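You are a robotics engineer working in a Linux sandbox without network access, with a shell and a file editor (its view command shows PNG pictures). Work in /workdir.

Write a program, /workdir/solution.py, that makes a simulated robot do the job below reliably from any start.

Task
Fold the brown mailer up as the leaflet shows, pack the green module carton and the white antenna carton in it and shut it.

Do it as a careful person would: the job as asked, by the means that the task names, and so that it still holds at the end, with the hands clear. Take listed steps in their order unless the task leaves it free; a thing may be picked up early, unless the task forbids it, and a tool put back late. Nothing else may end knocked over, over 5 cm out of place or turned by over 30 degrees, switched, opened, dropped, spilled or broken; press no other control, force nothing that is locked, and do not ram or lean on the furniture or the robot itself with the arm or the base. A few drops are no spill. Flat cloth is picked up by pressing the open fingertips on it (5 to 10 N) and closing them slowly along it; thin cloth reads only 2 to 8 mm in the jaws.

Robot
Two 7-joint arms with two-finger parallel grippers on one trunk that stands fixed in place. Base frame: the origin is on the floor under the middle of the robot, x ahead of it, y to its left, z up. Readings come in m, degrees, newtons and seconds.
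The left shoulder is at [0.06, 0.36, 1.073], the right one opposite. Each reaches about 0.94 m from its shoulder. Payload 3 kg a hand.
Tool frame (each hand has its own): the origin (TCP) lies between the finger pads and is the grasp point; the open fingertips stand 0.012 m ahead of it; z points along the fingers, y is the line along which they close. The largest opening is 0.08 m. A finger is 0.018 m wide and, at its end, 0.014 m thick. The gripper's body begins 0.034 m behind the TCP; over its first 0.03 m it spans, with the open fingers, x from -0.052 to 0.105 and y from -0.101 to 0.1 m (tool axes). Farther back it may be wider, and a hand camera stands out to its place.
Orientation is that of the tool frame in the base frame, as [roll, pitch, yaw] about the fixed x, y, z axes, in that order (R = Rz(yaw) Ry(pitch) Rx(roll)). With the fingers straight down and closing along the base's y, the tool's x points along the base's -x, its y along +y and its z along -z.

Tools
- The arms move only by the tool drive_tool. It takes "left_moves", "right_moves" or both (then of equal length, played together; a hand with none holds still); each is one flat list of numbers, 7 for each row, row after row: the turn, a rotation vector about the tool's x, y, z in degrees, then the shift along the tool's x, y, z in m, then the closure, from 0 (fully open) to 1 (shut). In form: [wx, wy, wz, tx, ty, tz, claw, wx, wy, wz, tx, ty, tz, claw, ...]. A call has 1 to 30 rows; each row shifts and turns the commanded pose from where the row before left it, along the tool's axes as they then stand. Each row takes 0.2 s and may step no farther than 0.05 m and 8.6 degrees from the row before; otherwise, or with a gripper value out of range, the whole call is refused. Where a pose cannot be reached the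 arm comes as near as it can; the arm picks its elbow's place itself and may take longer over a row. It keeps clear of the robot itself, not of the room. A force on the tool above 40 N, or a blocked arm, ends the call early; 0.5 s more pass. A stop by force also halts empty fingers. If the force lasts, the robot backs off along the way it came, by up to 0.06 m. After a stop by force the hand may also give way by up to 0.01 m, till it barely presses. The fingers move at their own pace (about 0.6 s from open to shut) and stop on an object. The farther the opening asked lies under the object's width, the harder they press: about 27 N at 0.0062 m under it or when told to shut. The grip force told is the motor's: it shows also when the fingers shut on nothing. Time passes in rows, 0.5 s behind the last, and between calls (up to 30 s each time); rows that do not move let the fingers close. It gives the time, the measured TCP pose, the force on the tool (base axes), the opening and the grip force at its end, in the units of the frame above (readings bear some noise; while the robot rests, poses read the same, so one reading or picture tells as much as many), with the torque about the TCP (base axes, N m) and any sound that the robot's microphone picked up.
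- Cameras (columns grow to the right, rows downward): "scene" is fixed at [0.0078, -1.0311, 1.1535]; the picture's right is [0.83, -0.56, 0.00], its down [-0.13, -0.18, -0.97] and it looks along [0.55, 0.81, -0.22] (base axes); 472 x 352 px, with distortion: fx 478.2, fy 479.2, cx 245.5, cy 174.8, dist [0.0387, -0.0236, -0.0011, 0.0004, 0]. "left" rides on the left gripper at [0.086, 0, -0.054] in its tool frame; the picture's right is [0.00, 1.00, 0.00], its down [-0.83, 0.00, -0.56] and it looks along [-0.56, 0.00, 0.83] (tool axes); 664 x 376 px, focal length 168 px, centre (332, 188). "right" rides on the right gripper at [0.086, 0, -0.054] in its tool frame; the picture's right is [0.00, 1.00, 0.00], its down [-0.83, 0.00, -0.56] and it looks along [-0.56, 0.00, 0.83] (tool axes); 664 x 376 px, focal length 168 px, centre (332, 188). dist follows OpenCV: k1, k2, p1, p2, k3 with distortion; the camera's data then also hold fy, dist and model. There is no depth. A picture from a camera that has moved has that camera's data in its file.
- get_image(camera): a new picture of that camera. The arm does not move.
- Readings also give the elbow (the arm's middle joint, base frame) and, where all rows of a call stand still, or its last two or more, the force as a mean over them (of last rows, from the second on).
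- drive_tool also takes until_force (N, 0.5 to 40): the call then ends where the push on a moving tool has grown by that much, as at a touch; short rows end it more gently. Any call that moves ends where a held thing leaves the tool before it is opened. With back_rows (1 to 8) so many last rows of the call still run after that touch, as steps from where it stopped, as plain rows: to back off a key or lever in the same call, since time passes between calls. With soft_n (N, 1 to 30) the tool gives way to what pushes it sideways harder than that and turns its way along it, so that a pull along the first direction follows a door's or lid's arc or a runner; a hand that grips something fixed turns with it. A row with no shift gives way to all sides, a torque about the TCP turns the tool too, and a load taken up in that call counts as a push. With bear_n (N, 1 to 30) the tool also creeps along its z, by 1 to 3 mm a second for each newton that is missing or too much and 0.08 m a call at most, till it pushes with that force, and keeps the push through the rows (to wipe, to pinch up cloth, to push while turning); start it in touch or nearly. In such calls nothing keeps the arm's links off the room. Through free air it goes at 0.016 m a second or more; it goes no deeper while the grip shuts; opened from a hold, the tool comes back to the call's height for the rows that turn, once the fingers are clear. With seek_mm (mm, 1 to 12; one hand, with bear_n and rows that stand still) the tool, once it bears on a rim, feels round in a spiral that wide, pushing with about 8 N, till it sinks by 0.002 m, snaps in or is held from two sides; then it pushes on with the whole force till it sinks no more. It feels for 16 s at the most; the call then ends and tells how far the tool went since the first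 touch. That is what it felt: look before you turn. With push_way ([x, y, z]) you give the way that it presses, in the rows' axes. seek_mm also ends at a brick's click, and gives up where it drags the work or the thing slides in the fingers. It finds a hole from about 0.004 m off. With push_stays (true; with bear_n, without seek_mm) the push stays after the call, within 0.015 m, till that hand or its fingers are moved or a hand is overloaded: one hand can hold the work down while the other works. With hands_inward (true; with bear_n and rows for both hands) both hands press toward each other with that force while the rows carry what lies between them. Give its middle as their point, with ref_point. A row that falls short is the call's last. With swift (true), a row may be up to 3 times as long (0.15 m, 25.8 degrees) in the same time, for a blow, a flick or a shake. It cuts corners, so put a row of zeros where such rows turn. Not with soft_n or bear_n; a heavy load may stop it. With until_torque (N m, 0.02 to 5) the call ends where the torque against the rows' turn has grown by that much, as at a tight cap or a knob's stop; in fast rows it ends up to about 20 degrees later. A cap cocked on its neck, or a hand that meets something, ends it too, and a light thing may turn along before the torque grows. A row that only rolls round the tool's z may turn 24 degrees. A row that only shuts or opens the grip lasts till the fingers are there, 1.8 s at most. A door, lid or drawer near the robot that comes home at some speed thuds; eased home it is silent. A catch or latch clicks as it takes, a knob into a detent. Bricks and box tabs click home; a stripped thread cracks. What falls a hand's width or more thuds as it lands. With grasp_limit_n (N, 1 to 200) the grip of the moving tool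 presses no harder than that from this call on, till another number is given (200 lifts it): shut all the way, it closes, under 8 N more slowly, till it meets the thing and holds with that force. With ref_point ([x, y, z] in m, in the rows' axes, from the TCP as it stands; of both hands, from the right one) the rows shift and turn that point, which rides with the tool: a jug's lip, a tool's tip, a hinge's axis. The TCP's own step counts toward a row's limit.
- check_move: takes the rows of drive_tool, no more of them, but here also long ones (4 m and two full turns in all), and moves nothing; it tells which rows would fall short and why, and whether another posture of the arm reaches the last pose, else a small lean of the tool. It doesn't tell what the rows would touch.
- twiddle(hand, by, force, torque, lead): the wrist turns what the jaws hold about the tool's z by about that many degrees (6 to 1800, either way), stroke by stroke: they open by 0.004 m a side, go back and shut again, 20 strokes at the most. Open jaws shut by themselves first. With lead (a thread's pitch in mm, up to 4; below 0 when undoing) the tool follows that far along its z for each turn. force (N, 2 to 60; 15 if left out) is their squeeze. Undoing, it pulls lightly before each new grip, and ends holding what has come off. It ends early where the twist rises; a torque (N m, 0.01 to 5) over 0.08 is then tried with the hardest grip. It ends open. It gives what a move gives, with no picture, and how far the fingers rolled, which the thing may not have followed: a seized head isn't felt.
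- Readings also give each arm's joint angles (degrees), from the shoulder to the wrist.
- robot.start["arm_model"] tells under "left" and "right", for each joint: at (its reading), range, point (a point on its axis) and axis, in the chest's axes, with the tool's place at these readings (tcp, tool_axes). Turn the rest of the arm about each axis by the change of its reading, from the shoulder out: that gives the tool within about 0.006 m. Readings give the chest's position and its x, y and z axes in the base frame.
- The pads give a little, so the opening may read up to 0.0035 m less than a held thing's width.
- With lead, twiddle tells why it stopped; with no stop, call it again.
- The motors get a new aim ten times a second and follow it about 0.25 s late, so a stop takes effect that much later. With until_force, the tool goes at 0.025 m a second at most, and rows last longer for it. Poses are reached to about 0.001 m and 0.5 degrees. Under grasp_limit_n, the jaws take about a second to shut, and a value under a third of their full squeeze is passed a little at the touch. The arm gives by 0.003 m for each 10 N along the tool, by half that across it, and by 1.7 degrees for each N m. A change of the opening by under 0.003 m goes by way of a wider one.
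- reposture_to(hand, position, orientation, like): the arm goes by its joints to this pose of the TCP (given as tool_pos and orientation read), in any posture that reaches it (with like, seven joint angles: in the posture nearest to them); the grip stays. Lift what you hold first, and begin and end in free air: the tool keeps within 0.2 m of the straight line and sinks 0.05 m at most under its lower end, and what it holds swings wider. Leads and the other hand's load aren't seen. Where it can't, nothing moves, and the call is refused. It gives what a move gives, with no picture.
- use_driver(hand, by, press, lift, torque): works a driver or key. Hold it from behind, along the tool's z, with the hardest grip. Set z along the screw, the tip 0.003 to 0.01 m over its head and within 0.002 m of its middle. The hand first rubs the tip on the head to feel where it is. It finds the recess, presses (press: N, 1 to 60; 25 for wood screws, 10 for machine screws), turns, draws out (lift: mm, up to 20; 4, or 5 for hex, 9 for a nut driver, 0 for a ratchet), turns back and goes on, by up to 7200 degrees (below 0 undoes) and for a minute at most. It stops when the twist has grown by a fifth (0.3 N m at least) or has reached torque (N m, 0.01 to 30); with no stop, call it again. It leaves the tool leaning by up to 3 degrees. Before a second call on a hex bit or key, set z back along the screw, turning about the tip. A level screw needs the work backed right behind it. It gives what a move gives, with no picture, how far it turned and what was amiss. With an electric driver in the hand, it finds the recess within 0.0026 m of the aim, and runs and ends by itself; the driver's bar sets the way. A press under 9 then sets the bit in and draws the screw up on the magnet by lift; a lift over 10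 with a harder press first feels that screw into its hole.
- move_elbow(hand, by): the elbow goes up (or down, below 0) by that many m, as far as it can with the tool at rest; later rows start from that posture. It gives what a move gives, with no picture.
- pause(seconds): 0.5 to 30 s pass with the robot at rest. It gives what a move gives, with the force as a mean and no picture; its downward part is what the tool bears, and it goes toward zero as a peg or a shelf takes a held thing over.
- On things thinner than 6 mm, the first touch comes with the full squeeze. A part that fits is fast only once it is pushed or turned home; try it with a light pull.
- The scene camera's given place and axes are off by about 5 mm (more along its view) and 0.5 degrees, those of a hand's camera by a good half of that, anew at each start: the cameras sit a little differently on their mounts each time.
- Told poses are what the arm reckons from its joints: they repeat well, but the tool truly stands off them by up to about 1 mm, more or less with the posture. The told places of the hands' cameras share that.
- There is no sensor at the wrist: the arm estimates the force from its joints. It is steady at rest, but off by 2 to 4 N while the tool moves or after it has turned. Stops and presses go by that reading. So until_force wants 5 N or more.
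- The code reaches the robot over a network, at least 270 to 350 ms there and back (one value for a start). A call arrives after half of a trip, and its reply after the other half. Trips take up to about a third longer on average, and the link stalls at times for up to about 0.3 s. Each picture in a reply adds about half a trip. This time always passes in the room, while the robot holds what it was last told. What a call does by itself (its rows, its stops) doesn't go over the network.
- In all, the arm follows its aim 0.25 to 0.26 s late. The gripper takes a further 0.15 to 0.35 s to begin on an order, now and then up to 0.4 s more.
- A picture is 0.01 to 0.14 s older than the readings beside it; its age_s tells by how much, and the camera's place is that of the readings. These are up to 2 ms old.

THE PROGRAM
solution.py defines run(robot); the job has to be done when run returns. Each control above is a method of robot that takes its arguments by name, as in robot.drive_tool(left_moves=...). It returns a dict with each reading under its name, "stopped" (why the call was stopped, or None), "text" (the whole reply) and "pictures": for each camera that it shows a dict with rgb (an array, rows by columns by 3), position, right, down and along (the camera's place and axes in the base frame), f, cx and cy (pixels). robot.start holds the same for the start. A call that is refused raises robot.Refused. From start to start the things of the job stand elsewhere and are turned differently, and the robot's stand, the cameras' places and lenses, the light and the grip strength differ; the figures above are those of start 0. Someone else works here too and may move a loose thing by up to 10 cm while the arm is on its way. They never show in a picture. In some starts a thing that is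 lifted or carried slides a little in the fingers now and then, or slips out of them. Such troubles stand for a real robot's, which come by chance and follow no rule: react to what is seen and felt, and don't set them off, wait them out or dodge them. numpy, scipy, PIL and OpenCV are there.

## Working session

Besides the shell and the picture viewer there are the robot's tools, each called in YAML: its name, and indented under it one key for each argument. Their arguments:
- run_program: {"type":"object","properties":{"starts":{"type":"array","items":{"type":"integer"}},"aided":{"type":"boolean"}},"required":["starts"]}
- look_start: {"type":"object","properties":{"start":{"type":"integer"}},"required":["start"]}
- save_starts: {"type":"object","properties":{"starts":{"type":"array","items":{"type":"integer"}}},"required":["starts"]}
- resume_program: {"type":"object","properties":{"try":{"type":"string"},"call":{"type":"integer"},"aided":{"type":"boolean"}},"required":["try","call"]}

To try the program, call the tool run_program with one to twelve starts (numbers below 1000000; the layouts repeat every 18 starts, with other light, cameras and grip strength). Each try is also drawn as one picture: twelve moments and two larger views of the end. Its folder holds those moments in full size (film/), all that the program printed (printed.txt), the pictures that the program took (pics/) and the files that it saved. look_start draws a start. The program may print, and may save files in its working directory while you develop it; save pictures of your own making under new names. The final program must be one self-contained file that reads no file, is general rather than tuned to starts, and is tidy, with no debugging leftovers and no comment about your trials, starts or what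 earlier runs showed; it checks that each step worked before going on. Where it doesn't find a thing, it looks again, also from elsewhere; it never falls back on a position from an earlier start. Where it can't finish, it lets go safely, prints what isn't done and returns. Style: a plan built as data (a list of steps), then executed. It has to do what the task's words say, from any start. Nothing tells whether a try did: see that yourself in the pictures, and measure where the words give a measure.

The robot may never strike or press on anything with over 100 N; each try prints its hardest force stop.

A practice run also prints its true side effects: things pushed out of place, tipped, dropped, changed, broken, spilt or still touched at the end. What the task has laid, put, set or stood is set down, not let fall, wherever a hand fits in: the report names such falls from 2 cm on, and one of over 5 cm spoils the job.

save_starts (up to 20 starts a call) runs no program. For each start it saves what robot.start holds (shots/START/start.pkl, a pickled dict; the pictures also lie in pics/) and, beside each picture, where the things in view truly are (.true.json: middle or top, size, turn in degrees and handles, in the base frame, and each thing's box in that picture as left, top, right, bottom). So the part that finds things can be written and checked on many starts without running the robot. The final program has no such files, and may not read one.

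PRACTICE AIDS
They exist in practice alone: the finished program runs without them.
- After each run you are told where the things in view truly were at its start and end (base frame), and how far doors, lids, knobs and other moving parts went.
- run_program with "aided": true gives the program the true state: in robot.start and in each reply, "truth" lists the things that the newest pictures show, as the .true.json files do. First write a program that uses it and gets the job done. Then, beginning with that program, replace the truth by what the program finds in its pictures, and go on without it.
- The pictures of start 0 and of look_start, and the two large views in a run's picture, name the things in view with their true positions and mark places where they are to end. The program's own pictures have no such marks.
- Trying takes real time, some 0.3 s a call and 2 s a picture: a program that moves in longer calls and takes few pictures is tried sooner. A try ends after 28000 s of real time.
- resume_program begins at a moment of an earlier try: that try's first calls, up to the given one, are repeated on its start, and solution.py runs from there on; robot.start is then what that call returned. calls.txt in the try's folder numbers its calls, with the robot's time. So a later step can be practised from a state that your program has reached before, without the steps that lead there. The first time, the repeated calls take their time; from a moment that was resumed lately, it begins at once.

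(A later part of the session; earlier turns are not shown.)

run_program:
  starts: [0]
  aided: true

```text
start 0: the program ran to its end; ended at 16 s after 14 calls; force stops 0; side effects: none; picture: runs/002_start0/film.png
truly, at the start (base frame, m): brown mailer middle [0.443, 0.05, 0.741], turned -77.0 degrees; green module carton middle [0.665, 0.307, 0.749], turned -151.0 degrees; brown mailer inside top [0.447, 0.051, 0.743], turned -77.0 degrees; white antenna carton middle [0.76, -0.343, 0.749], turned 175.0 degrees; brown mailer left lid wing middle [0.597, 0.201, 0.741], turned to 0.0 degrees (shut 90.0, open 0.0); brown mailer left back ear middle [0.503, 0.19, 0.741], turned to 0.0 degrees (shut 90.0, open 0.0); green test plug middle [0.609, -0.61, 0.746], turned 90.0 degrees; green test plug middle [0.609, -0.57, 0.746], turned 90.0 degrees; brown mailer lid middle [0.622, 0.093, 0.741], turned to -0.0 degrees (shut 90.0, open 0.0); brown mailer back wall middle [0.533, 0.072, 0.741], turned to -0.0 degrees (shut 90.0, open 0.0); brown mailer left outer wall middle [0.413, 0.176, 0.741], turned to 0.0 degrees (shut 90.0, open 0.0); yellow test plug middle [0.609, -0.55, 0.746], turned 90.0 degrees; brown mailer left wall top middle [0.404, 0.21, 0.741], turned to 0.0 degrees (shut 90.0, open 0.0); brown mailer left inner wall middle [0.396, 0.244, 0.741], turned to 0.0 degrees (shut 90.0, open 0.0); brown mailer tuck flap middle [0.708, 0.113, 0.741], turned to -0.0 degrees (shut 90.0, open 0.0); yellow test plug middle [0.609, -0.51, 0.746], turned 90.0 degrees
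truly, at the end (base frame, m): brown mailer middle [0.443, 0.05, 0.741], turned -77.0 degrees; green module carton middle [0.665, 0.307, 0.749], turned -151.0 degrees; brown mailer inside top [0.447, 0.051, 0.743], turned -77.0 degrees; white antenna carton middle [0.76, -0.343, 0.749], turned 175.0 degrees; brown mailer tuck flap middle [0.708, 0.113, 0.741], turned to -0.0 degrees (shut 90.0, open 0.0); brown mailer lid middle [0.622, 0.093, 0.741], turned to -0.0 degrees (shut 90.0, open 0.0); brown mailer right lid wing middle [0.649, -0.014, 0.741], turned to 0.0 degrees (shut 90.0, open 0.0); brown mailer left lid wing middle [0.597, 0.201, 0.741], turned to 0.0 degrees (shut 90.0, open 0.0); brown mailer back wall middle [0.533, 0.072, 0.741], turned to -0.0 degrees (shut 90.0, open 0.0); mailer leaflet middle [0.895, 0.078, 0.873], turned -98.0 degrees; brown mailer right back ear middle [0.56, -0.048, 0.741], turned to 0.0 degrees (shut 90.0, open 0.0); brown mailer left back ear middle [0.503, 0.19, 0.741], turned to 0.0 degrees (shut 90.0, open 0.0); green test plug middle [0.609, -0.61, 0.746], turned 90.0 degrees; brown mailer right outer wall middle [0.473, -0.076, 0.741], turned to 0.0 degrees (shut 90.0, open 0.0); brown mailer left outer wall middle [0.413, 0.176, 0.741], turned to 0.0 degrees (shut 90.0, open 0.0); green test plug middle [0.609, -0.57, 0.746], turned 90.0 degrees
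truly, parts that move: brown mailer left lid wing turns from 90 (shut) to 0 (open) degrees: 0 at the start, 0 to 0 on the way, 0 at the end; brown mailer left back ear turns from 90 (shut) to 0 (open) degrees: 0 at the start, 0 to 0 on the way, 0 at the end; brown mailer lid turns from 90 (shut) to 0 (open) degrees: -0 at the start, -0 to -0 on the way, -0 at the end; brown mailer back wall turns from 90 (shut) to 0 (open) degrees: -0 at the start, -0 to -0 on the way, -0 at the end; brown mailer left outer wall turns from 90 (shut) to 0 (open) degrees: 0 at the start, 0 to 0 on the way, 0 at the end; brown mailer left wall top turns from 90 (shut) to 0 (open) degrees: 0 at the start, 0 to 0 on the way, 0 at the end; brown mailer left inner wall turns from 90 (shut) to 0 (open) degrees: 0 at the start, 0 to 0 on the way, 0 at the end; brown mailer tuck flap turns from 90 (shut) to 0 (open) degrees: -0 at the start, -0 to -0 on the way, -0 at the end
/workdir/runs/002_start0
left go [0.72 0.12 1.08] err [-0.0001 -0.001  -0.0009] 0.3 None [-1.0, 0.2, -1.9]
t: 1.7
left_tool_pos: [0.7199, 0.119, 1.0791]
left_orientation: [179.9, -0.2, -179.8]
left_force: [-1.0, 0.2, -1.9]
left_torque: [-0.12, -0.04, 0.08]
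left_grip_width: 0.0799
left_gripper_force: 0.1
left_joint angles: [14.3, 28.7, 7.6, 77.3, -3.8, 74.5, 22.3]
left_elbow: [0.274, 0.2939, 1.3111]
right_tool_pos: [0.4706, -0.7126, 0.9795]
right_orientation: [-179.8, 0.1, -180.0]
right_force: [0.7, -3.9, -1.3]
right_torque: [0.27, 0.06, 0.08]
right_grip_width: 0.0799
right_gripper_force: 0.1
right_joint angles: [-38.7, 5.3, -2.0, 126.5, 0.2, 48.1, -40.8]
right_elbow: [0.1449, -0.4319, 1.3801]
left joints allow a turn about the tool's z of: [240.0, -100.0]
chest position: [-0.0, 0.0001, 1.073]
chest axes: [[1.0, 0.0, 0.0001], [0.0, 1.0, 0.0], [-0.0001, 0.0, 1.0]]
dict_keys(['stopped', 'text', 't', 'left_tool_pos', 'left_orientation', 'left_force', 'left_torque', 'left_grip_width', 'left_gripper_force', 'left_joint angles', 'left_elbow', 'right_tool_pos', 'right_orientation', 'right_force', 'right_torque', 'right_grip_width', 'right_gripper_force', 'right_joint angles', 'right_elbow', "left joints allow a turn about the tool's z of", 'chest position', 'chest axes', 'truth', 'pictures']) dict_keys([])
dict_keys(['stopped', 'text', 'taken', 'truth', 'pictures']) taken
left go [0.8  0.12 1.13] err [-0.0004 -0.0002  0.0011] 0.14 None [2.9, 1.0, -2.9]
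left go [0.8  0.12 1.05] err [0.0007 0.0009 0.0003] 0.12 None [2.0, 0.0, -2.2]
left go [0.8  0.12 0.95] err [ 0.0004 -0.0007  0.0004] 0.2 None [1.0, 0.4, -2.1]
left go [0.55 0.07 1.  ] err [-0.0013  0.0004 -0.0008] 0.35 None [0.9, 2.2, -1.2]
left go [0.5  0.06 0.9 ] err [ 0.0004  0.0001 -0.0005] 0.42 None [0.9, 1.8, -1.9]
left go [0.68 0.1  0.87] err [ 0.0005 -0.0007  0.0017] 0.22 None [-1.0, 0.5, -2.4]
```

```bash
cd /workdir; ls -R runs/002_start0; cat runs/002_start0/calls.txt; python3 -c "
from PIL import Image
import glob
fs=sorted(glob.glob('runs/002_start0/pics/*left.png'))[1:]
ims=[Image.open(f).rotate(180) for f in fs]
W,H=ims[0].size
M=Image.new('RGB',(W*2,H*4))
for i in range(len(ims)): M.paste(ims[i],((i%2)*W,(i//2)*H))
M.save('pics/m2.png')
"
```

```text
runs/002_start0:
calls.txt
film
film.png
pics
printed.txt
solution.py
truth.json

runs/002_start0/film:
00_0s.png
01_0s.png
02_6s.png
03_6s.png
04_6s.png
05_6s.png
06_13s.png
07_13s.png
08_13s.png
09_13s.png
10_16s.png
11_16s.png

runs/002_start0/pics:
000_left.json
000_left.png
000_right.json
000_right.png
000_scene.json
000_scene.png
002_left.json
002_left.png
004_left.json
004_left.png
007_left.json
007_left.png
009_left.json
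009_left.png
011_left.json
011_left.png
014_left.json
014_left.png
016_left.json
016_left.png
1 1.7 s drive_tool
2 2.0 s get_image
3 4.5 s drive_tool
4 4.8 s get_image
5 6.3 s drive_tool
6 6.6 s get_image
7 8.2 s drive_tool
8 8.5 s get_image
9 10.8 s drive_tool
10 11.1 s get_image
11 12.7 s drive_tool
12 13.0 s get_image
13 14.9 s drive_tool
14 15.2 s get_image
```

View /workdir/pics/m2.png

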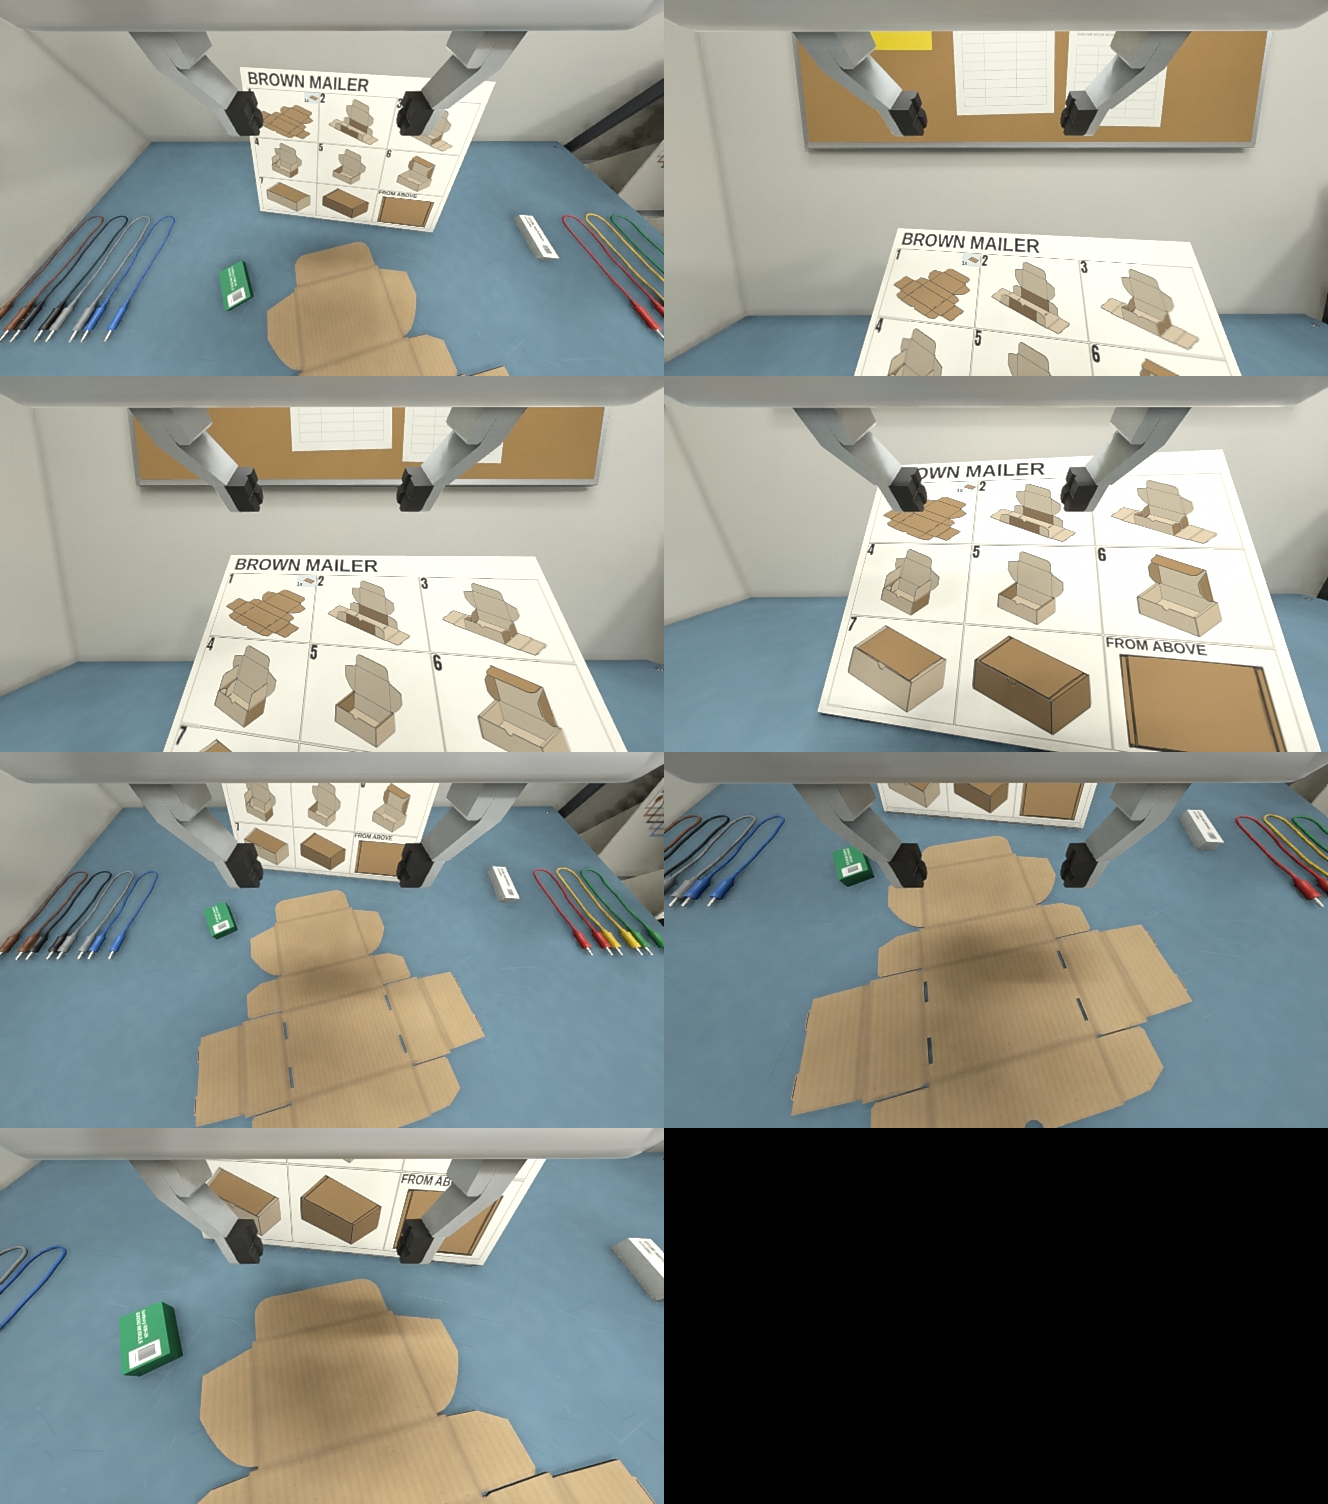

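View /workdir/runs/002_start0/film.png

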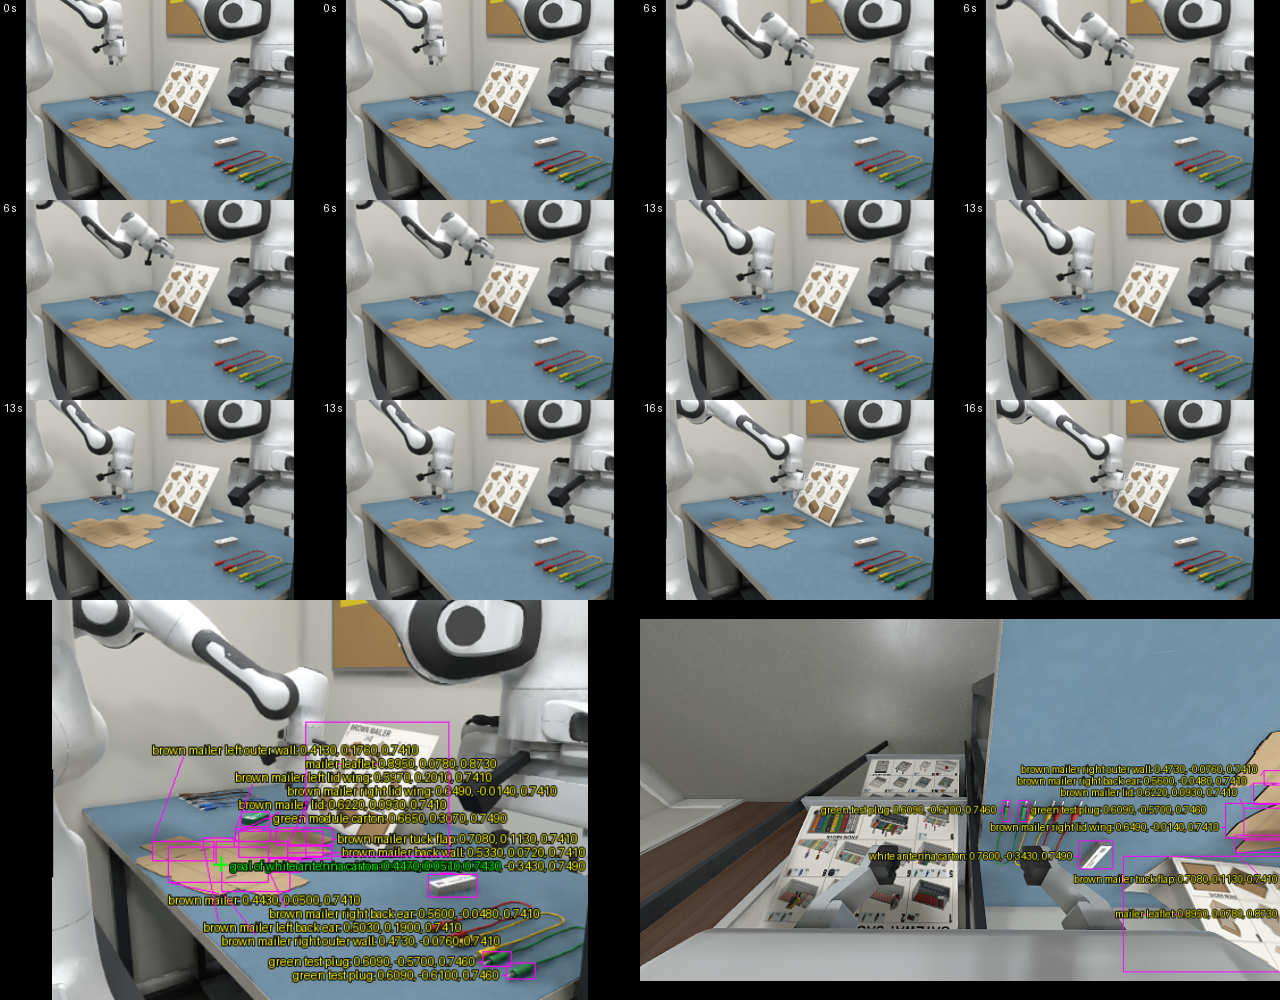

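```bash
cd /workdir; cat > dev/rect.py <<'E'
import numpy as np, cv2, json
def load(f):
    c=json.load(open(f.replace('.png','.json'))); c={k:(np.array(v) if isinstance(v,list) else v) for k,v in c.items()}
    c['rgb']=cv2.imread(f)[...,::-1].copy(); return c
def proj(c,P):
    d=P-c['position']; x=d@c['right'];y=d@c['down'];z=d@c['along']
    z=np.where(z>1e-3,z,1e-3)
    x=x/z;y=y/z
    if 'dist' in c:
        k1,k2,p1,p2,k3=c['dist']; r=x*x+y*y; q=1+k1*r+k2*r*r+k3*r**3
        x,y=x*q+2*p1*x*y+p2*(r+2*x*x),y*q+p1*(r+2*y*y)+2*p2*x*y
    return np.stack([c['cx']+c['f']*x,c['cy']+c.get('fy',c['f'])*y],-1)
E
python3 - <<'E'
import sys; sys.path.insert(0,'dev')
from rect import *
from PIL import Image
a=Image.open('runs/002_start0/pics/007_left.png').rotate(180).crop((180,170,620,376)).resize((1320,618),Image.LANCZOS)
b=Image.open('runs/002_start0/pics/009_left.png').rotate(180).crop((150,80,650,376)).resize((1320,781),Image.LANCZOS)
M=Image.new('RGB',(1320,1400));M.paste(a,(0,0));M.paste(b,(0,618));M.save('pics/leaf.png')
T=json.load(open('runs/002_start0/truth.json'))
for t in (T['things'] if isinstance(T,dict) else T): print(t)
c=load('runs/002_start0/pics/011_left.png')
th=np.radians(-77); U=np.array([np.cos(th),np.sin(th),0]);V=np.array([-np.sin(th),np.cos(th),0])
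u,v=np.meshgrid(np.arange(-.26,.26,.0005),np.arange(.32,-.16,-.0005))
P=np.array([.443,.05,.743])+u[...,None]*U+v[...,None]*V
q=proj(c,P).astype(np.float32)-.5
im=cv2.remap(c['rgb'],q[...,0],q[...,1],cv2.INTER_CUBIC)
for x in range(-250,260,50):
    cv2.line(im,(int((x+260)*2),0),(int((x+260)*2),12),(255,0,0));cv2.putText(im,str(x),(int((x+260)*2),25),0,.4,(255,255,0))
for y in range(-150,320,50):
    cv2.line(im,(0,int((320-y)*2)),(12,int((320-y)*2)),(255,0,0));cv2.putText(im,str(y),(14,int((320-y)*2)),0,.4,(255,255,0))
Image.fromarray(im).save('pics/rect.png')
E
```

```text
{'name': 'brown mailer', 'centre': [0.443, 0.05, 0.741], 'size': [0.196, 0.123, 0.003], 'yaw': -77.0, 'tilt': 0, 'foot_top_z': [0.74, 0.743]}
{'name': 'green module carton', 'centre': [0.665, 0.307, 0.749], 'size': [0.072, 0.046, 0.018], 'yaw': -151.0, 'tilt': 0, 'foot_top_z': [0.74, 0.758]}
{'name': 'brown mailer inside', 'top': [0.447, 0.051, 0.743], 'size': [0.152, 0.096], 'yaw': -77.0}
{'name': 'white antenna carton', 'centre': [0.76, -0.343, 0.749], 'size': [0.096, 0.03, 0.018], 'yaw': 175.0, 'tilt': 0, 'foot_top_z': [0.74, 0.758]}
{'name': 'brown mailer back wall', 'centre': [0.533, 0.072, 0.741], 'moves': 'turns', 'axis': [0.23, -0.97, 0.0], 'pivot': [0.503, 0.064, 0.741], 'now': -0.0, 'shut_open': [90.0, 0.0]}
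{'name': 'brown mailer lid', 'centre': [0.622, 0.093, 0.741], 'moves': 'turns', 'axis': [0.23, -0.97, 0.0], 'pivot': [0.564, 0.079, 0.741], 'now': -0.0, 'shut_open': [90.0, 0.0]}
{'name': 'brown mailer right back ear', 'centre': [0.56, -0.048, 0.741], 'handles': [[0.562, -0.07, 0.741]], 'moves': 'turns', 'axis': [-0.97, -0.23, 0.0], 'pivot': [0.556, -0.02, 0.741], 'now': 0.0, 'shut_open': [90.0, 0.0]}
{'name': 'brown mailer left back ear', 'centre': [0.503, 0.19, 0.741], 'handles': [[0.495, 0.211, 0.741]], 'moves': 'turns', 'axis': [0.97, 0.23, 0.0], 'pivot': [0.512, 0.164, 0.741], 'now': 0.0, 'shut_open': [90.0, 0.0]}
{'name': 'brown mailer right lid wing', 'centre': [0.649, -0.014, 0.741], 'handles': [[0.667, -0.033, 0.741]], 'moves': 'turns', 'axis': [-0.97, -0.23, 0.0], 'pivot': [0.641, 0.008, 0.741], 'now': 0.0, 'shut_open': [90.0, 0.0]}
{'name': 'green test plug', 'centre': [0.609, -0.61, 0.746], 'size': [0.012, 0.012, 0.058], 'yaw': 90.0, 'tilt': 90, 'foot_top_z': [0.74, 0.752]}
{'name': 'brown mailer left lid wing', 'centre': [0.597, 0.201, 0.741], 'handles': [[0.605, 0.226, 0.741]], 'moves': 'turns', 'axis': [0.97, 0.23, 0.0], 'pivot': [0.6, 0.177, 0.741], 'now': 0.0, 'shut_open': [90.0, 0.0]}
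{'name': 'brown mailer tuck flap', 'centre': [0.708, 0.113, 0.741], 'handles': [[0.727, 0.118, 0.741]], 'moves': 'turns', 'axis': [0.23, -0.97, 0.0], 'pivot': [0.68, 0.107, 0.741], 'now': -0.0, 'shut_open': [90.0, 0.0]}
{'name': 'brown mailer right outer wall', 'centre': [0.473, -0.076, 0.741], 'moves': 'turns', 'axis': [-0.97, -0.23, 0.0], 'pivot': [0.466, -0.046, 0.741], 'now': 0.0, 'shut_open': [90.0, 0.0]}
{'name': 'green test plug', 'centre': [0.609, -0.57, 0.746], 'size': [0.012, 0.012, 0.058], 'yaw': 90.0, 'tilt': 90, 'foot_top_z': [0.74, 0.752]}
{'name': 'brown mailer left outer wall', 'centre': [0.413, 0.176, 0.741], 'moves': 'turns', 'axis': [0.97, 0.23, 0.0], 'pivot': [0.42, 0.146, 0.741], 'now': 0.0, 'shut_open': [90.0, 0.0]}
{'name': 'yellow test plug', 'centre': [0.609, -0.55, 0.746], 'size': [0.012, 0.012, 0.058], 'yaw': 90.0, 'tilt': 90, 'foot_top_z': [0.74, 0.752]}
```

View /workdir/pics/leaf.png

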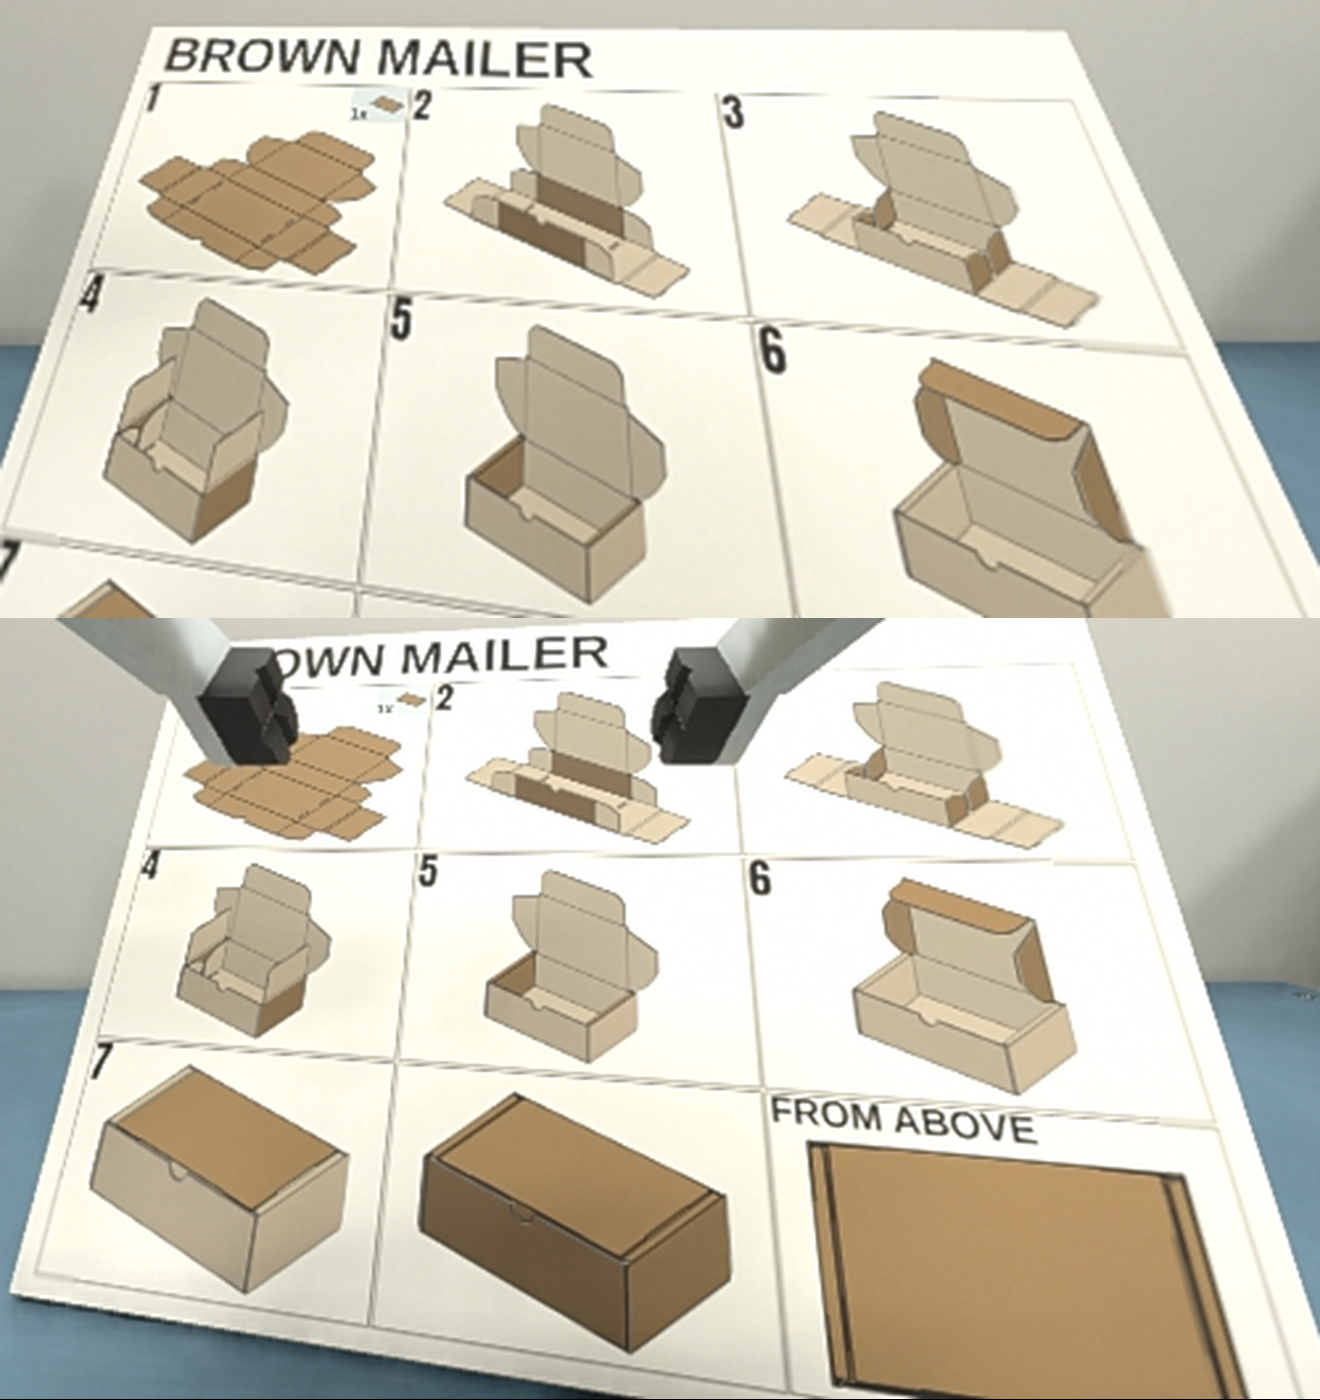

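View /workdir/pics/rect.png

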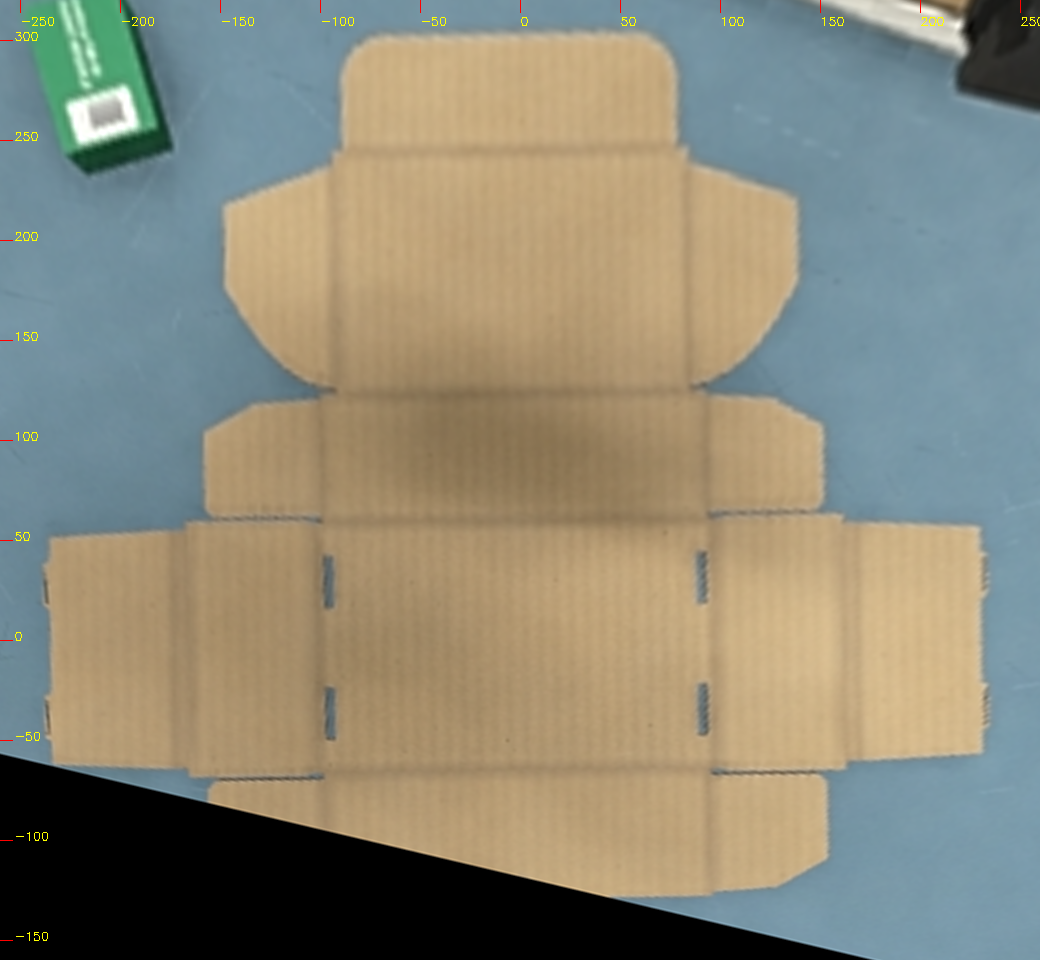

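```bash
cd /workdir; pip list 2>/dev/null | head -50; cat > dev/lib0.py <<'E'
import numpy as np, cv2, json, os, time
from scipy.spatial.transform import Rotation as Rot
np.set_printoptions(precision=4,suppress=True,linewidth=200)
def Rm(o): return Rot.from_euler('xyz',o,degrees=True).as_matrix()
def rx(a): return Rot.from_euler('x',a,degrees=True).as_matrix()
def ry(a): return Rot.from_euler('y',a,degrees=True).as_matrix()
def rz(a): return Rot.from_euler('z',a,degrees=True).as_matrix()
DOWN=np.diag([-1.,1,-1])
class Bot:
    def __init__(s,robot):
        s.r=robot; s.last=robot.start; s.claw={h:(0. if s.last[h+'_grip_width']>.04 else 1.) for h in ('left','right')}
        s.cmd={h:s.pose(h) for h in s.claw}
    def pose(s,h): return np.array(s.last[h+'_tool_pos']),Rm(s.last[h+'_orientation'])
    def path(s,h,pts,step=0.04,**kw):
        rows=[]; p0,R0=s.cmd[h]
        for w in pts:
            p,R=np.array(w[0],float),w[1]
            if len(w)>2: s.claw[h]=w[2]
            rv=Rot.from_matrix(R0.T@R).as_rotvec()
            n=int(max(1,np.ceil(np.linalg.norm(p-p0)/step),np.ceil(np.degrees(np.linalg.norm(rv))/8)))
            for i in range(n):
                Ri=R0@Rot.from_rotvec(rv*i/n).as_matrix()
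                rows.append(list(np.degrees(rv)/n)+list(Ri.T@(p-p0)/n)+[s.claw[h]])
            p0,R0=p,R
        for i in range(0,len(rows),30):
            s.last=s.r.drive_tool(**{h+'_moves':[float(x) for r in rows[i:i+30] for x in r]},**kw)
            if s.last['stopped']: break
        s.cmd[h]=(p,R)
        q,Q=s.pose(h)
        print(s.last['t'],h,'go',p.round(4),'err mm',((q-p)*1000).round(1),np.degrees(Rot.from_matrix(Q@R.T).as_rotvec()).round(2),s.last['stopped'],s.last['left_force'],s.last['right_force'],s.last[h+'_grip_width'],s.last.get('sound',''))
        if s.last['stopped']: s.cmd[h]=(q,Q); print(s.last['text'][:300])
        return s.last
    def go(s,h,p,R,claw=None,**kw):
        return s.path(h,[(p,R) if claw is None else (p,R,claw)],**kw)
def show(r):
    T=r['truth']; T=T['things'] if isinstance(T,dict) else T
    print('    T',[(t['centre'],t['yaw'],t['tilt']) for t in T if t['name']=='brown mailer'],{t['name'][13:]:t['now'] for t in T if 'now' in t})
E
cat dev/lib0.py > solution.py; cat >> solution.py <<'E'
def run(robot):
    b=Bot(robot)
    B=rz(-77+.3);O=np.array([.443,.05,.74])
    W=lambda u,v,z:O+B@np.array([u,v,z])/1000
    RL=B@rz(90)@DOWN@rz(0)   # tool x toward the front
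    RL=B@rz(0)@ry(-15)@DOWN  # tool x toward -u
    RR=B@rz(180)@DOWN
    b.go('left',W(-40,0,100),RL,1.)
    b.go('right',W(250,0,100),RR,1.)
    for i in range(2):
        b.go('right',W(250,0,50),RR)
        b.go('right',W(250,0,100),RR)
    b.go('right',W(250,0,25),RR)
    b.go('right',W(250,0,25),RR)
    for z in (16,14,13,12,11,10,9,9,9,14):
        b.go('right',W(250,0,z),RR)
    b.go('left',W(-40,0,25),RL)
    for z in (19,17,15,13,11,11):
        b.go('left',W(-40,0,z),RL)
    show(robot.get_image(camera='right'))
    b.go('right',W(250,0,12),RR)
    for u in (244,242,241,240,239,238):
        show(b.go('right',W(u,0,12),RR))
    show(robot.get_image(camera='right'))
    for a in (3,6,10,20,30):
        show(b.go('right',W(238-62+62*np.cos(np.radians(a)),0,12+62*np.sin(np.radians(a))),RR,step=.003))
    show(robot.get_image(camera='right'))
    show(robot.get_image(camera='scene'))
    show(robot.get_image(camera='left'))
E
```

```text
(no output)
```

run_program:
  starts: [0]
  aided: true

```text
start 0: the program ran to its end; ended at 47 s after 42 calls; force stops 0; side effects: trial box is still touched; picture: runs/003_start0/film.png
truly, at the start (base frame, m): brown mailer middle [0.443, 0.05, 0.741], turned -77.0 degrees; green module carton middle [0.665, 0.307, 0.749], turned -151.0 degrees; brown mailer inside top [0.447, 0.051, 0.743], turned -77.0 degrees; white antenna carton middle [0.76, -0.343, 0.749], turned 175.0 degrees; brown mailer left lid wing middle [0.597, 0.201, 0.741], turned to 0.0 degrees (shut 90.0, open 0.0); brown mailer left back ear middle [0.503, 0.19, 0.741], turned to 0.0 degrees (shut 90.0, open 0.0); green test plug middle [0.609, -0.61, 0.746], turned 90.0 degrees; green test plug middle [0.609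, -0.57, 0.746], turned 90.0 degrees; brown mailer lid middle [0.622, 0.093, 0.741], turned to -0.0 degrees (shut 90.0, open 0.0); brown mailer back wall middle [0.533, 0.072, 0.741], turned to -0.0 degrees (shut 90.0, open 0.0); brown mailer left outer wall middle [0.413, 0.176, 0.741], turned to 0.0 degrees (shut 90.0, open 0.0); yellow test plug middle [0.609, -0.55, 0.746], turned 90.0 degrees; brown mailer left wall top middle [0.404, 0.21, 0.741], turned to 0.0 degrees (shut 90.0, open 0.0); brown mailer left inner wall middle [0.396, 0.244, 0.741], turned to 0.0 degrees (shut 90.0, open 0.0); brown mailer tuck flap middle [0.708, 0.113, 0.741], turned to -0.0 degrees (shut 90.0, open 0.0); yellow test plug middle [0.609, -0.51, 0.746], turned 90.0 degrees
truly, at the end (base frame, m): brown mailer middle [0.443, 0.05, 0.741], turned -77.0 degrees; green module carton middle [0.665, 0.307, 0.749], turned -151.0 degrees; brown mailer inside top [0.447, 0.051, 0.743], turned -77.0 degrees; white antenna carton middle [0.76, -0.343, 0.749], turned 175.0 degrees; brown mailer right inner wall middle [0.489, -0.144, 0.742], turned to -0.0 degrees (shut 90.0, open 0.0); brown mailer right wall top middle [0.481, -0.11, 0.742], turned to -0.0 degrees (shut 90.0, open 0.0); brown mailer left outer wall middle [0.413, 0.176, 0.741], turned to 0.0 degrees (shut 90.0, open 0.0); brown mailer front wall middle [0.353, 0.028, 0.741], turned to 0.0 degrees (shut 90.0, open 0.0); brown mailer back wall middle [0.534, 0.072, 0.741], turned to 0.0 degrees (shut 90.0, open 0.0); brown mailer right outer wall middle [0.473, -0.076, 0.742], turned to 0.3 degrees (shut 90.0, open 0.0); brown mailer left front ear middle [0.325, 0.148, 0.742], turned to 0.0 degrees (shut 90.0, open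 0.0); brown mailer left back ear middle [0.504, 0.19, 0.741], turned to 0.0 degrees (shut 90.0, open 0.0); brown mailer left wall top middle [0.405, 0.21, 0.742], turned to -0.0 degrees (shut 90.0, open 0.0); brown mailer right front ear middle [0.382, -0.09, 0.742], turned to 0.0 degrees (shut 90.0, open 0.0); brown mailer right back ear middle [0.561, -0.048, 0.742], turned to 0.0 degrees (shut 90.0, open 0.0); brown mailer left inner wall middle [0.397, 0.244, 0.742], turned to -0.0 degrees (shut 90.0, open 0.0)
truly, parts that move: brown mailer left lid wing turns from 90 (shut) to 0 (open) degrees: 0 at the start, 0 to 0 on the way, 0 at the end; brown mailer left back ear turns from 90 (shut) to 0 (open) degrees: 0 at the start, 0 to 0 on the way, 0 at the end; brown mailer lid turns from 90 (shut) to 0 (open) degrees: -0 at the start, -0 to -0 on the way, -0 at the end; brown mailer back wall turns from 90 (shut) to 0 (open) degrees: -0 at the start, -0 to -0 on the way, 0 at the end; brown mailer left outer wall turns from 90 (shut) to 0 (open) degrees: 0 at the start, 0 to 0 on the way, 0 at the end; brown mailer left wall top turns from 90 (shut) to 0 (open) degrees: 0 at the start, 0 to 0 on the way, -0 at the end; brown mailer left inner wall turns from 90 (shut) to 0 (open) degrees: 0 at the start, 0 to 0 on the way, -0 at the end; brown mailer tuck flap turns from 90 (shut) to 0 (open) degrees: -0 at the start, -0 to -0 on the way, -0 at the end
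 'front wall': 0.0, 'back wall': 0.0, 'right outer wall': 0.3, 'left front ear': 0.0, 'left back ear': 0.0, 'left wall top': -0.0, 'right front ear': 0.0, 'right back ear': 0.0, 'left inner wall': -0.0}
42.3 right go [ 0.4975 -0.1807  0.7628] err mm [-0.5 -0.2 -0.2] [-0.1  -0.02  0.  ] None [-1.5, 2.2, 14.2] [1.4, -4.2, -1.0] 0.0 
    T [([0.443, 0.05, 0.741], -77.0, 0)] {'right inner wall': -0.0, 'right wall top': -0.0, 'left outer wall': 0.0, 'front wall': 0.0, 'back wall': 0.0, 'right outer wall': 0.3, 'left front ear': 0.0, 'left back ear': 0.0, 'left wall top': -0.0, 'right front ear': 0.0, 'right back ear': 0.0, 'left inner wall': -0.0}
43.9 right go [ 0.4969 -0.178   0.7732] err mm [-0.4 -0.3 -0.4] [-0.1  -0.02  0.  ] None [-1.6, 1.8, 14.1] [1.9, -5.5, 0.7] 0.0 
    T [([0.443, 0.05, 0.741], -77.0, 0)] {'right inner wall': -0.0, 'right wall top': -0.0, 'left outer wall': 0.0, 'front wall': 0.0, 'back wall': 0.0, 'right outer wall': 0.3, 'left front ear': 0.0, 'left back ear': 0.0, 'left wall top': -0.0, 'right front ear': 0.0, 'right back ear': 0.0, 'left inner wall': -0.0}
45.5 right go [ 0.4958 -0.1735  0.783 ] err mm [-0.7 -0.2 -0.1] [-0.1  -0.02  0.  ] None [-1.6, 1.4, 13.5] [4.0, -4.3, -0.6] 0.0 
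    T [([0.443, 0.05, 0.741], -77.0, 0)] {'right inner wall': -0.0, 'right wall top': -0.0, 'left outer wall': 0.0, 'front wall': 0.0, 'back wall': 0.0, 'right outer wall': 0.3, 'left front ear': 0.0, 'left back ear': 0.0, 'left wall top': -0.0, 'right front ear': 0.0, 'right back ear': 0.0, 'left inner wall': -0.0}
    T [([0.443, 0.05, 0.741], -77.0, 0)] {'right inner wall': -0.0, 'right wall top': -0.0, 'left outer wall': 0.0, 'front wall': 0.0, 'back wall': 0.0, 'right outer wall': 0.3, 'left front ear': 0.0, 'left back ear': 0.0, 'left wall top': -0.0, 'right front ear': 0.0, 'right back ear': 0.0, 'left inner wall': -0.0}
    T [([0.443, 0.05, 0.741], -77.0, 0)] {'right inner wall': -0.0, 'right wall top': -0.0, 'left outer wall': 0.0, 'front wall': 0.0, 'back wall': 0.0, 'right outer wall': 0.3, 'left front ear': 0.0, 'left back ear': 0.0, 'left wall top': -0.0, 'right front ear': 0.0, 'right back ear': 0.0, 'left inner wall': -0.0}
    T [([0.443, 0.05, 0.741], -77.0, 0)] {'right inner wall': -0.0, 'right wall top': -0.0, 'left outer wall': 0.0, 'front wall': 0.0, 'back wall': 0.0, 'right outer wall': 0.3, 'left front ear': 0.0, 'left back ear': 0.0, 'left wall top': -0.0, 'right front ear': 0.0, 'right back ear': 0.0, 'left inner wall': -0.0}
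```

```bash
cd /workdir; grep -v '^    T' runs/003_start0/printed.txt | cut -c1-200; cat > dev/mont.py <<'E'
import sys,glob
from PIL import Image,ImageDraw
# usage: mont.py run_prefix [pattern] [from] [to] [cols] [scale]
run=sorted(glob.glob('/workdir/runs/'+sys.argv[1]+'*'))[-1]
pat=sys.argv[2] if len(sys.argv)>2 else ''
fs=[f for f in sorted(glob.glob(run+'/pics/*.png'),key=lambda f:int(f.split('/')[-1].split('_')[0])) if any(p in f.split('/')[-1] for p in pat.split(',')) and not f.split('/')[-1].startswith('000')]
a=int(sys.argv[3]) if len(sys.argv)>3 else 0
b=int(sys.argv[4]) if len(sys.argv)>4 else 999
cols=int(sys.argv[5]) if len(sys.argv)>5 else 2
sc=float(sys.argv[6]) if len(sys.argv)>6 else 1
print(len(fs)); fs=fs[a:b]
ims=[]
for f in fs:
    im=Image.open(f).convert('RGB')
    if 'scene' not in f: im=im.rotate(180)
    im=im.resize((int(im.width*sc),int(im.height*sc)),Image.LANCZOS)
    ImageDraw.Draw(im).text((3,3),f.split('/')[-1],fill=(255,0,0)); ims.append(im)
W=max(i.width for i in ims);H=max(i.height for i in ims)
M=Image.new('RGB',(W*cols,H*((len(ims)+cols-1)//cols)))
for i,im in enumerate(ims): M.paste(im,((i%cols)*W,(i//cols)*H))
M.save('/workdir/pics/m.png')
E
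python3 dev/mont.py 003
```

```text
2.7 left go [0.4338 0.0889 0.84  ] err mm [0.1 0.1 0.1] [-0.15 -0.23  0.05] None [2.3, 2.0, -0.8] [0.1, -0.7, -0.4] 0.0 
6.3 right go [ 0.5005 -0.1933  0.84  ] err mm [0.5 0.8 0.2] [-0.22  0.05  0.2 ] None [2.4, 1.1, -1.5] [4.6, -5.7, 0.6] 0.0 
7.5 right go [ 0.5005 -0.1933  0.79  ] err mm [-0.3 -0.   0.6] [-0.12  0.07  0.1 ] None [0.4, 1.1, -1.9] [3.7, -4.8, 1.7] 0.0 
8.7 right go [ 0.5005 -0.1933  0.84  ] err mm [-0.7 -0.6  0.4] [-0.1  -0.02  0.  ] None [1.4, 2.8, -1.7] [3.6, -3.5, -0.6] 0.0 
9.9 right go [ 0.5005 -0.1933  0.79  ] err mm [-0.2 -0.2  0.1] [-0.12  0.07  0.1 ] None [1.8, 2.3, -1.6] [3.3, -3.4, 1.8] 0.0 
11.1 right go [ 0.5005 -0.1933  0.84  ] err mm [-0.1  0.1 -0.1] [-0.1  -0.02  0.  ] None [2.6, 2.7, -1.2] [2.6, -5.5, -0.3] 0.0 
12.3 right go [ 0.5005 -0.1933  0.765 ] err mm [-0.6 -0.5 -0.2] [-0.12  0.07 -0.  ] None [1.5, 1.3, -2.0] [1.5, -4.6, 2.2] 0.0 
13.3 right go [ 0.5005 -0.1933  0.765 ] err mm [-0.6 -0.4 -0.3] [-0.1  -0.02  0.  ] None [2.1, 1.7, -1.8] [2.0, -4.9, 1.1] 0.0 
14.3 right go [ 0.5005 -0.1933  0.756 ] err mm [-0.3 -0.1  0.1] [-0.12  0.07 -0.  ] None [2.0, 1.7, -2.3] [3.0, -5.1, 4.1] 0.0 
15.3 right go [ 0.5005 -0.1933  0.754 ] err mm [-0.8 -0.3 -0.2] [-0.12  0.07 -0.  ] None [2.3, 1.9, -2.5] [2.1, -5.1, 2.5] 0.0 
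16.3 right go [ 0.5005 -0.1933  0.753 ] err mm [-0.7 -0.2 -0.1] [-0.12  0.07 -0.  ] None [2.3, 2.1, -3.1] [2.2, -4.9, 1.5] 0.0 
17.4 right go [ 0.5005 -0.1933  0.752 ] err mm [-0.6 -0.4  0. ] [-0.1  -0.02  0.  ] None [2.6, 2.1, -3.1] [1.9, -5.0, 3.1] 0.0 
18.4 right go [ 0.5005 -0.1933  0.751 ] err mm [-0.6 -0.4  1. ] [-0.1  -0.02  0.  ] None [2.5, 2.8, -3.0] [1.3, -5.8, 4.9] 0.0 
19.4 right go [ 0.5005 -0.1933  0.75  ] err mm [-0.6 -0.4  2. ] [ 0. -0.  0.] None [2.3, 2.9, -3.1] [0.5, -6.1, 8.0] 0.0 
20.4 right go [ 0.5005 -0.1933  0.749 ] err mm [-0.6 -0.4  3. ] [-0.   0.   0.1] None [1.6, 3.0, -2.6] [0.0, -6.0, 10.8] 0.0 
21.4 right go [ 0.5005 -0.1933  0.749 ] err mm [-0.6 -0.4  3. ] [-0.   0.   0.1] None [1.9, 2.7, -2.5] [-0.1, -5.6, 10.6] 0.0 
22.4 right go [ 0.5005 -0.1933  0.749 ] err mm [-0.6 -0.4  3. ] [-0.   0.   0.1] None [1.7, 3.0, -2.2] [-0.1, -5.8, 10.7] 0.0 
23.4 right go [ 0.5005 -0.1933  0.754 ] err mm [-0.5 -0.1  0.3] [-0.12  0.07 -0.  ] None [1.7, 2.7, -2.9] [3.5, -5.6, 1.8] 0.0 
24.7 left go [0.4338 0.0889 0.765 ] err mm [0.  0.1 0.2] [-0.02  0.09  0.07] None [1.2, 1.4, -1.4] [2.8, -4.7, -0.1] 0.0 
25.7 left go [0.4338 0.0889 0.759 ] err mm [-0.3 -0.3  0.4] [ 0.  -0.   0.1] None [1.5, 2.1, -1.0] [2.2, -4.1, 0.6] 0.0 
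26.8 left go [0.4338 0.0889 0.757 ] err mm [-0.3 -0.2  0.3] [ 0.  -0.   0.1] None [0.8, 2.1, -1.4] [3.7, -4.0, 1.9] 0.0 
27.8 left go [0.4338 0.0889 0.755 ] err mm [-0.2 -0.2  2.1] [ 0.  -0.   0.1] None [-0.9, 2.1, 4.4] [3.1, -4.1, 1.8] 0.0 
28.8 left go [0.4338 0.0889 0.753 ] err mm [-0.2 -0.2  3.9] [ 0.02 -0.09  0.13] None [-2.2, 2.4, 9.8] [3.3, -4.8, 2.5] 0.0 
29.8 left go [0.4338 0.0889 0.751 ] err mm [-0.2 -0.2  5.9] [ 0.02 -0.09  0.13] None [-3.1, 2.2, 14.6] [3.3, -5.6, 1.7] 0.0 
30.8 left go [0.4338 0.0889 0.751 ] err mm [-0.2 -0.2  5.9] [ 0.02 -0.09  0.13] None [-3.5, 2.4, 14.9] [3.3, -5.2, 2.6] 0.0 
32.2 right go [ 0.5005 -0.1933  0.752 ] err mm [-0.7 -0.1  0.5] [-0.1  -0.02  0.  ] None [-3.6, 2.2, 15.0] [2.7, -5.7, 2.4] 0.0 
33.2 right go [ 0.4991 -0.1875  0.752 ] err mm [-0.7  0.5  0.7] [-0.12  0.07 -0.  ] None [-3.3, 2.3, 14.3] [2.1, -5.5, 1.2] 0.0 
34.2 right go [ 0.4987 -0.1855  0.752 ] err mm [-0.6 -0.6  0.2] [-0.1  -0.02  0.  ] None [-3.1, 2.5, 13.9] [2.5, -6.8, 1.8] 0.0 
35.2 right go [ 0.4984 -0.1845  0.752 ] err mm [-0.6 -0.5  0.3] [-0.1  -0.02  0.  ] None [-3.3, 2.7, 14.4] [2.9, -5.4, 0.1] 0.0 
36.2 right go [ 0.4982 -0.1836  0.752 ] err mm [-0.7 -0.   0.7] [-0.1  -0.02  0.  ] None [-3.1, 2.3, 14.1] [4.1, -4.9, -0.9] 0.0 
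37.2 right go [ 0.498  -0.1826  0.752 ] err mm [-0.2 -0.2  0.2] [-0.1  -0.02  0.  ] None [-3.1, 2.5, 14.7] [3.8, -4.8, 1.3] 0.0 
38.2 right go [ 0.4978 -0.1816  0.752 ] err mm [-0.6  0.   0.5] [-0.1  -0.02  0.  ] None [-2.8, 2.0, 14.3] [3.6, -5.9, 1.5] 0.0 
39.9 right go [ 0.4977 -0.1815  0.7552] err mm [-0.6  0.1  0.4] [-0.1  -0.02  0.  ] None [-3.0, 2.0, 14.9] [3.0, -4.3, -1.9] 0.0 
41.1 right go [ 0.4977 -0.1813  0.7585] err mm [ 0.  -0.8  0.4] [-0.1  -0.02  0.  ] None [-1.8, 2.3, 14.1] [2.7, -4.1, 1.4] 0.0 
42.3 right go [ 0.4975 -0.1807  0.7628] err mm [-0.5 -0.2 -0.2] [-0.1  -0.02  0.  ] None [-1.5, 2.2, 14.2] [1.4, -4.2, -1.0] 0.0 
43.9 right go [ 0.4969 -0.178   0.7732] err mm [-0.4 -0.3 -0.4] [-0.1  -0.02  0.  ] None [-1.6, 1.8, 14.1] [1.9, -5.5, 0.7] 0.0 
45.5 right go [ 0.4958 -0.1735  0.783 ] err mm [-0.7 -0.2 -0.1] [-0.1  -0.02  0.  ] None [-1.6, 1.4, 13.5] [4.0, -4.3, -0.6] 0.0 
5
```

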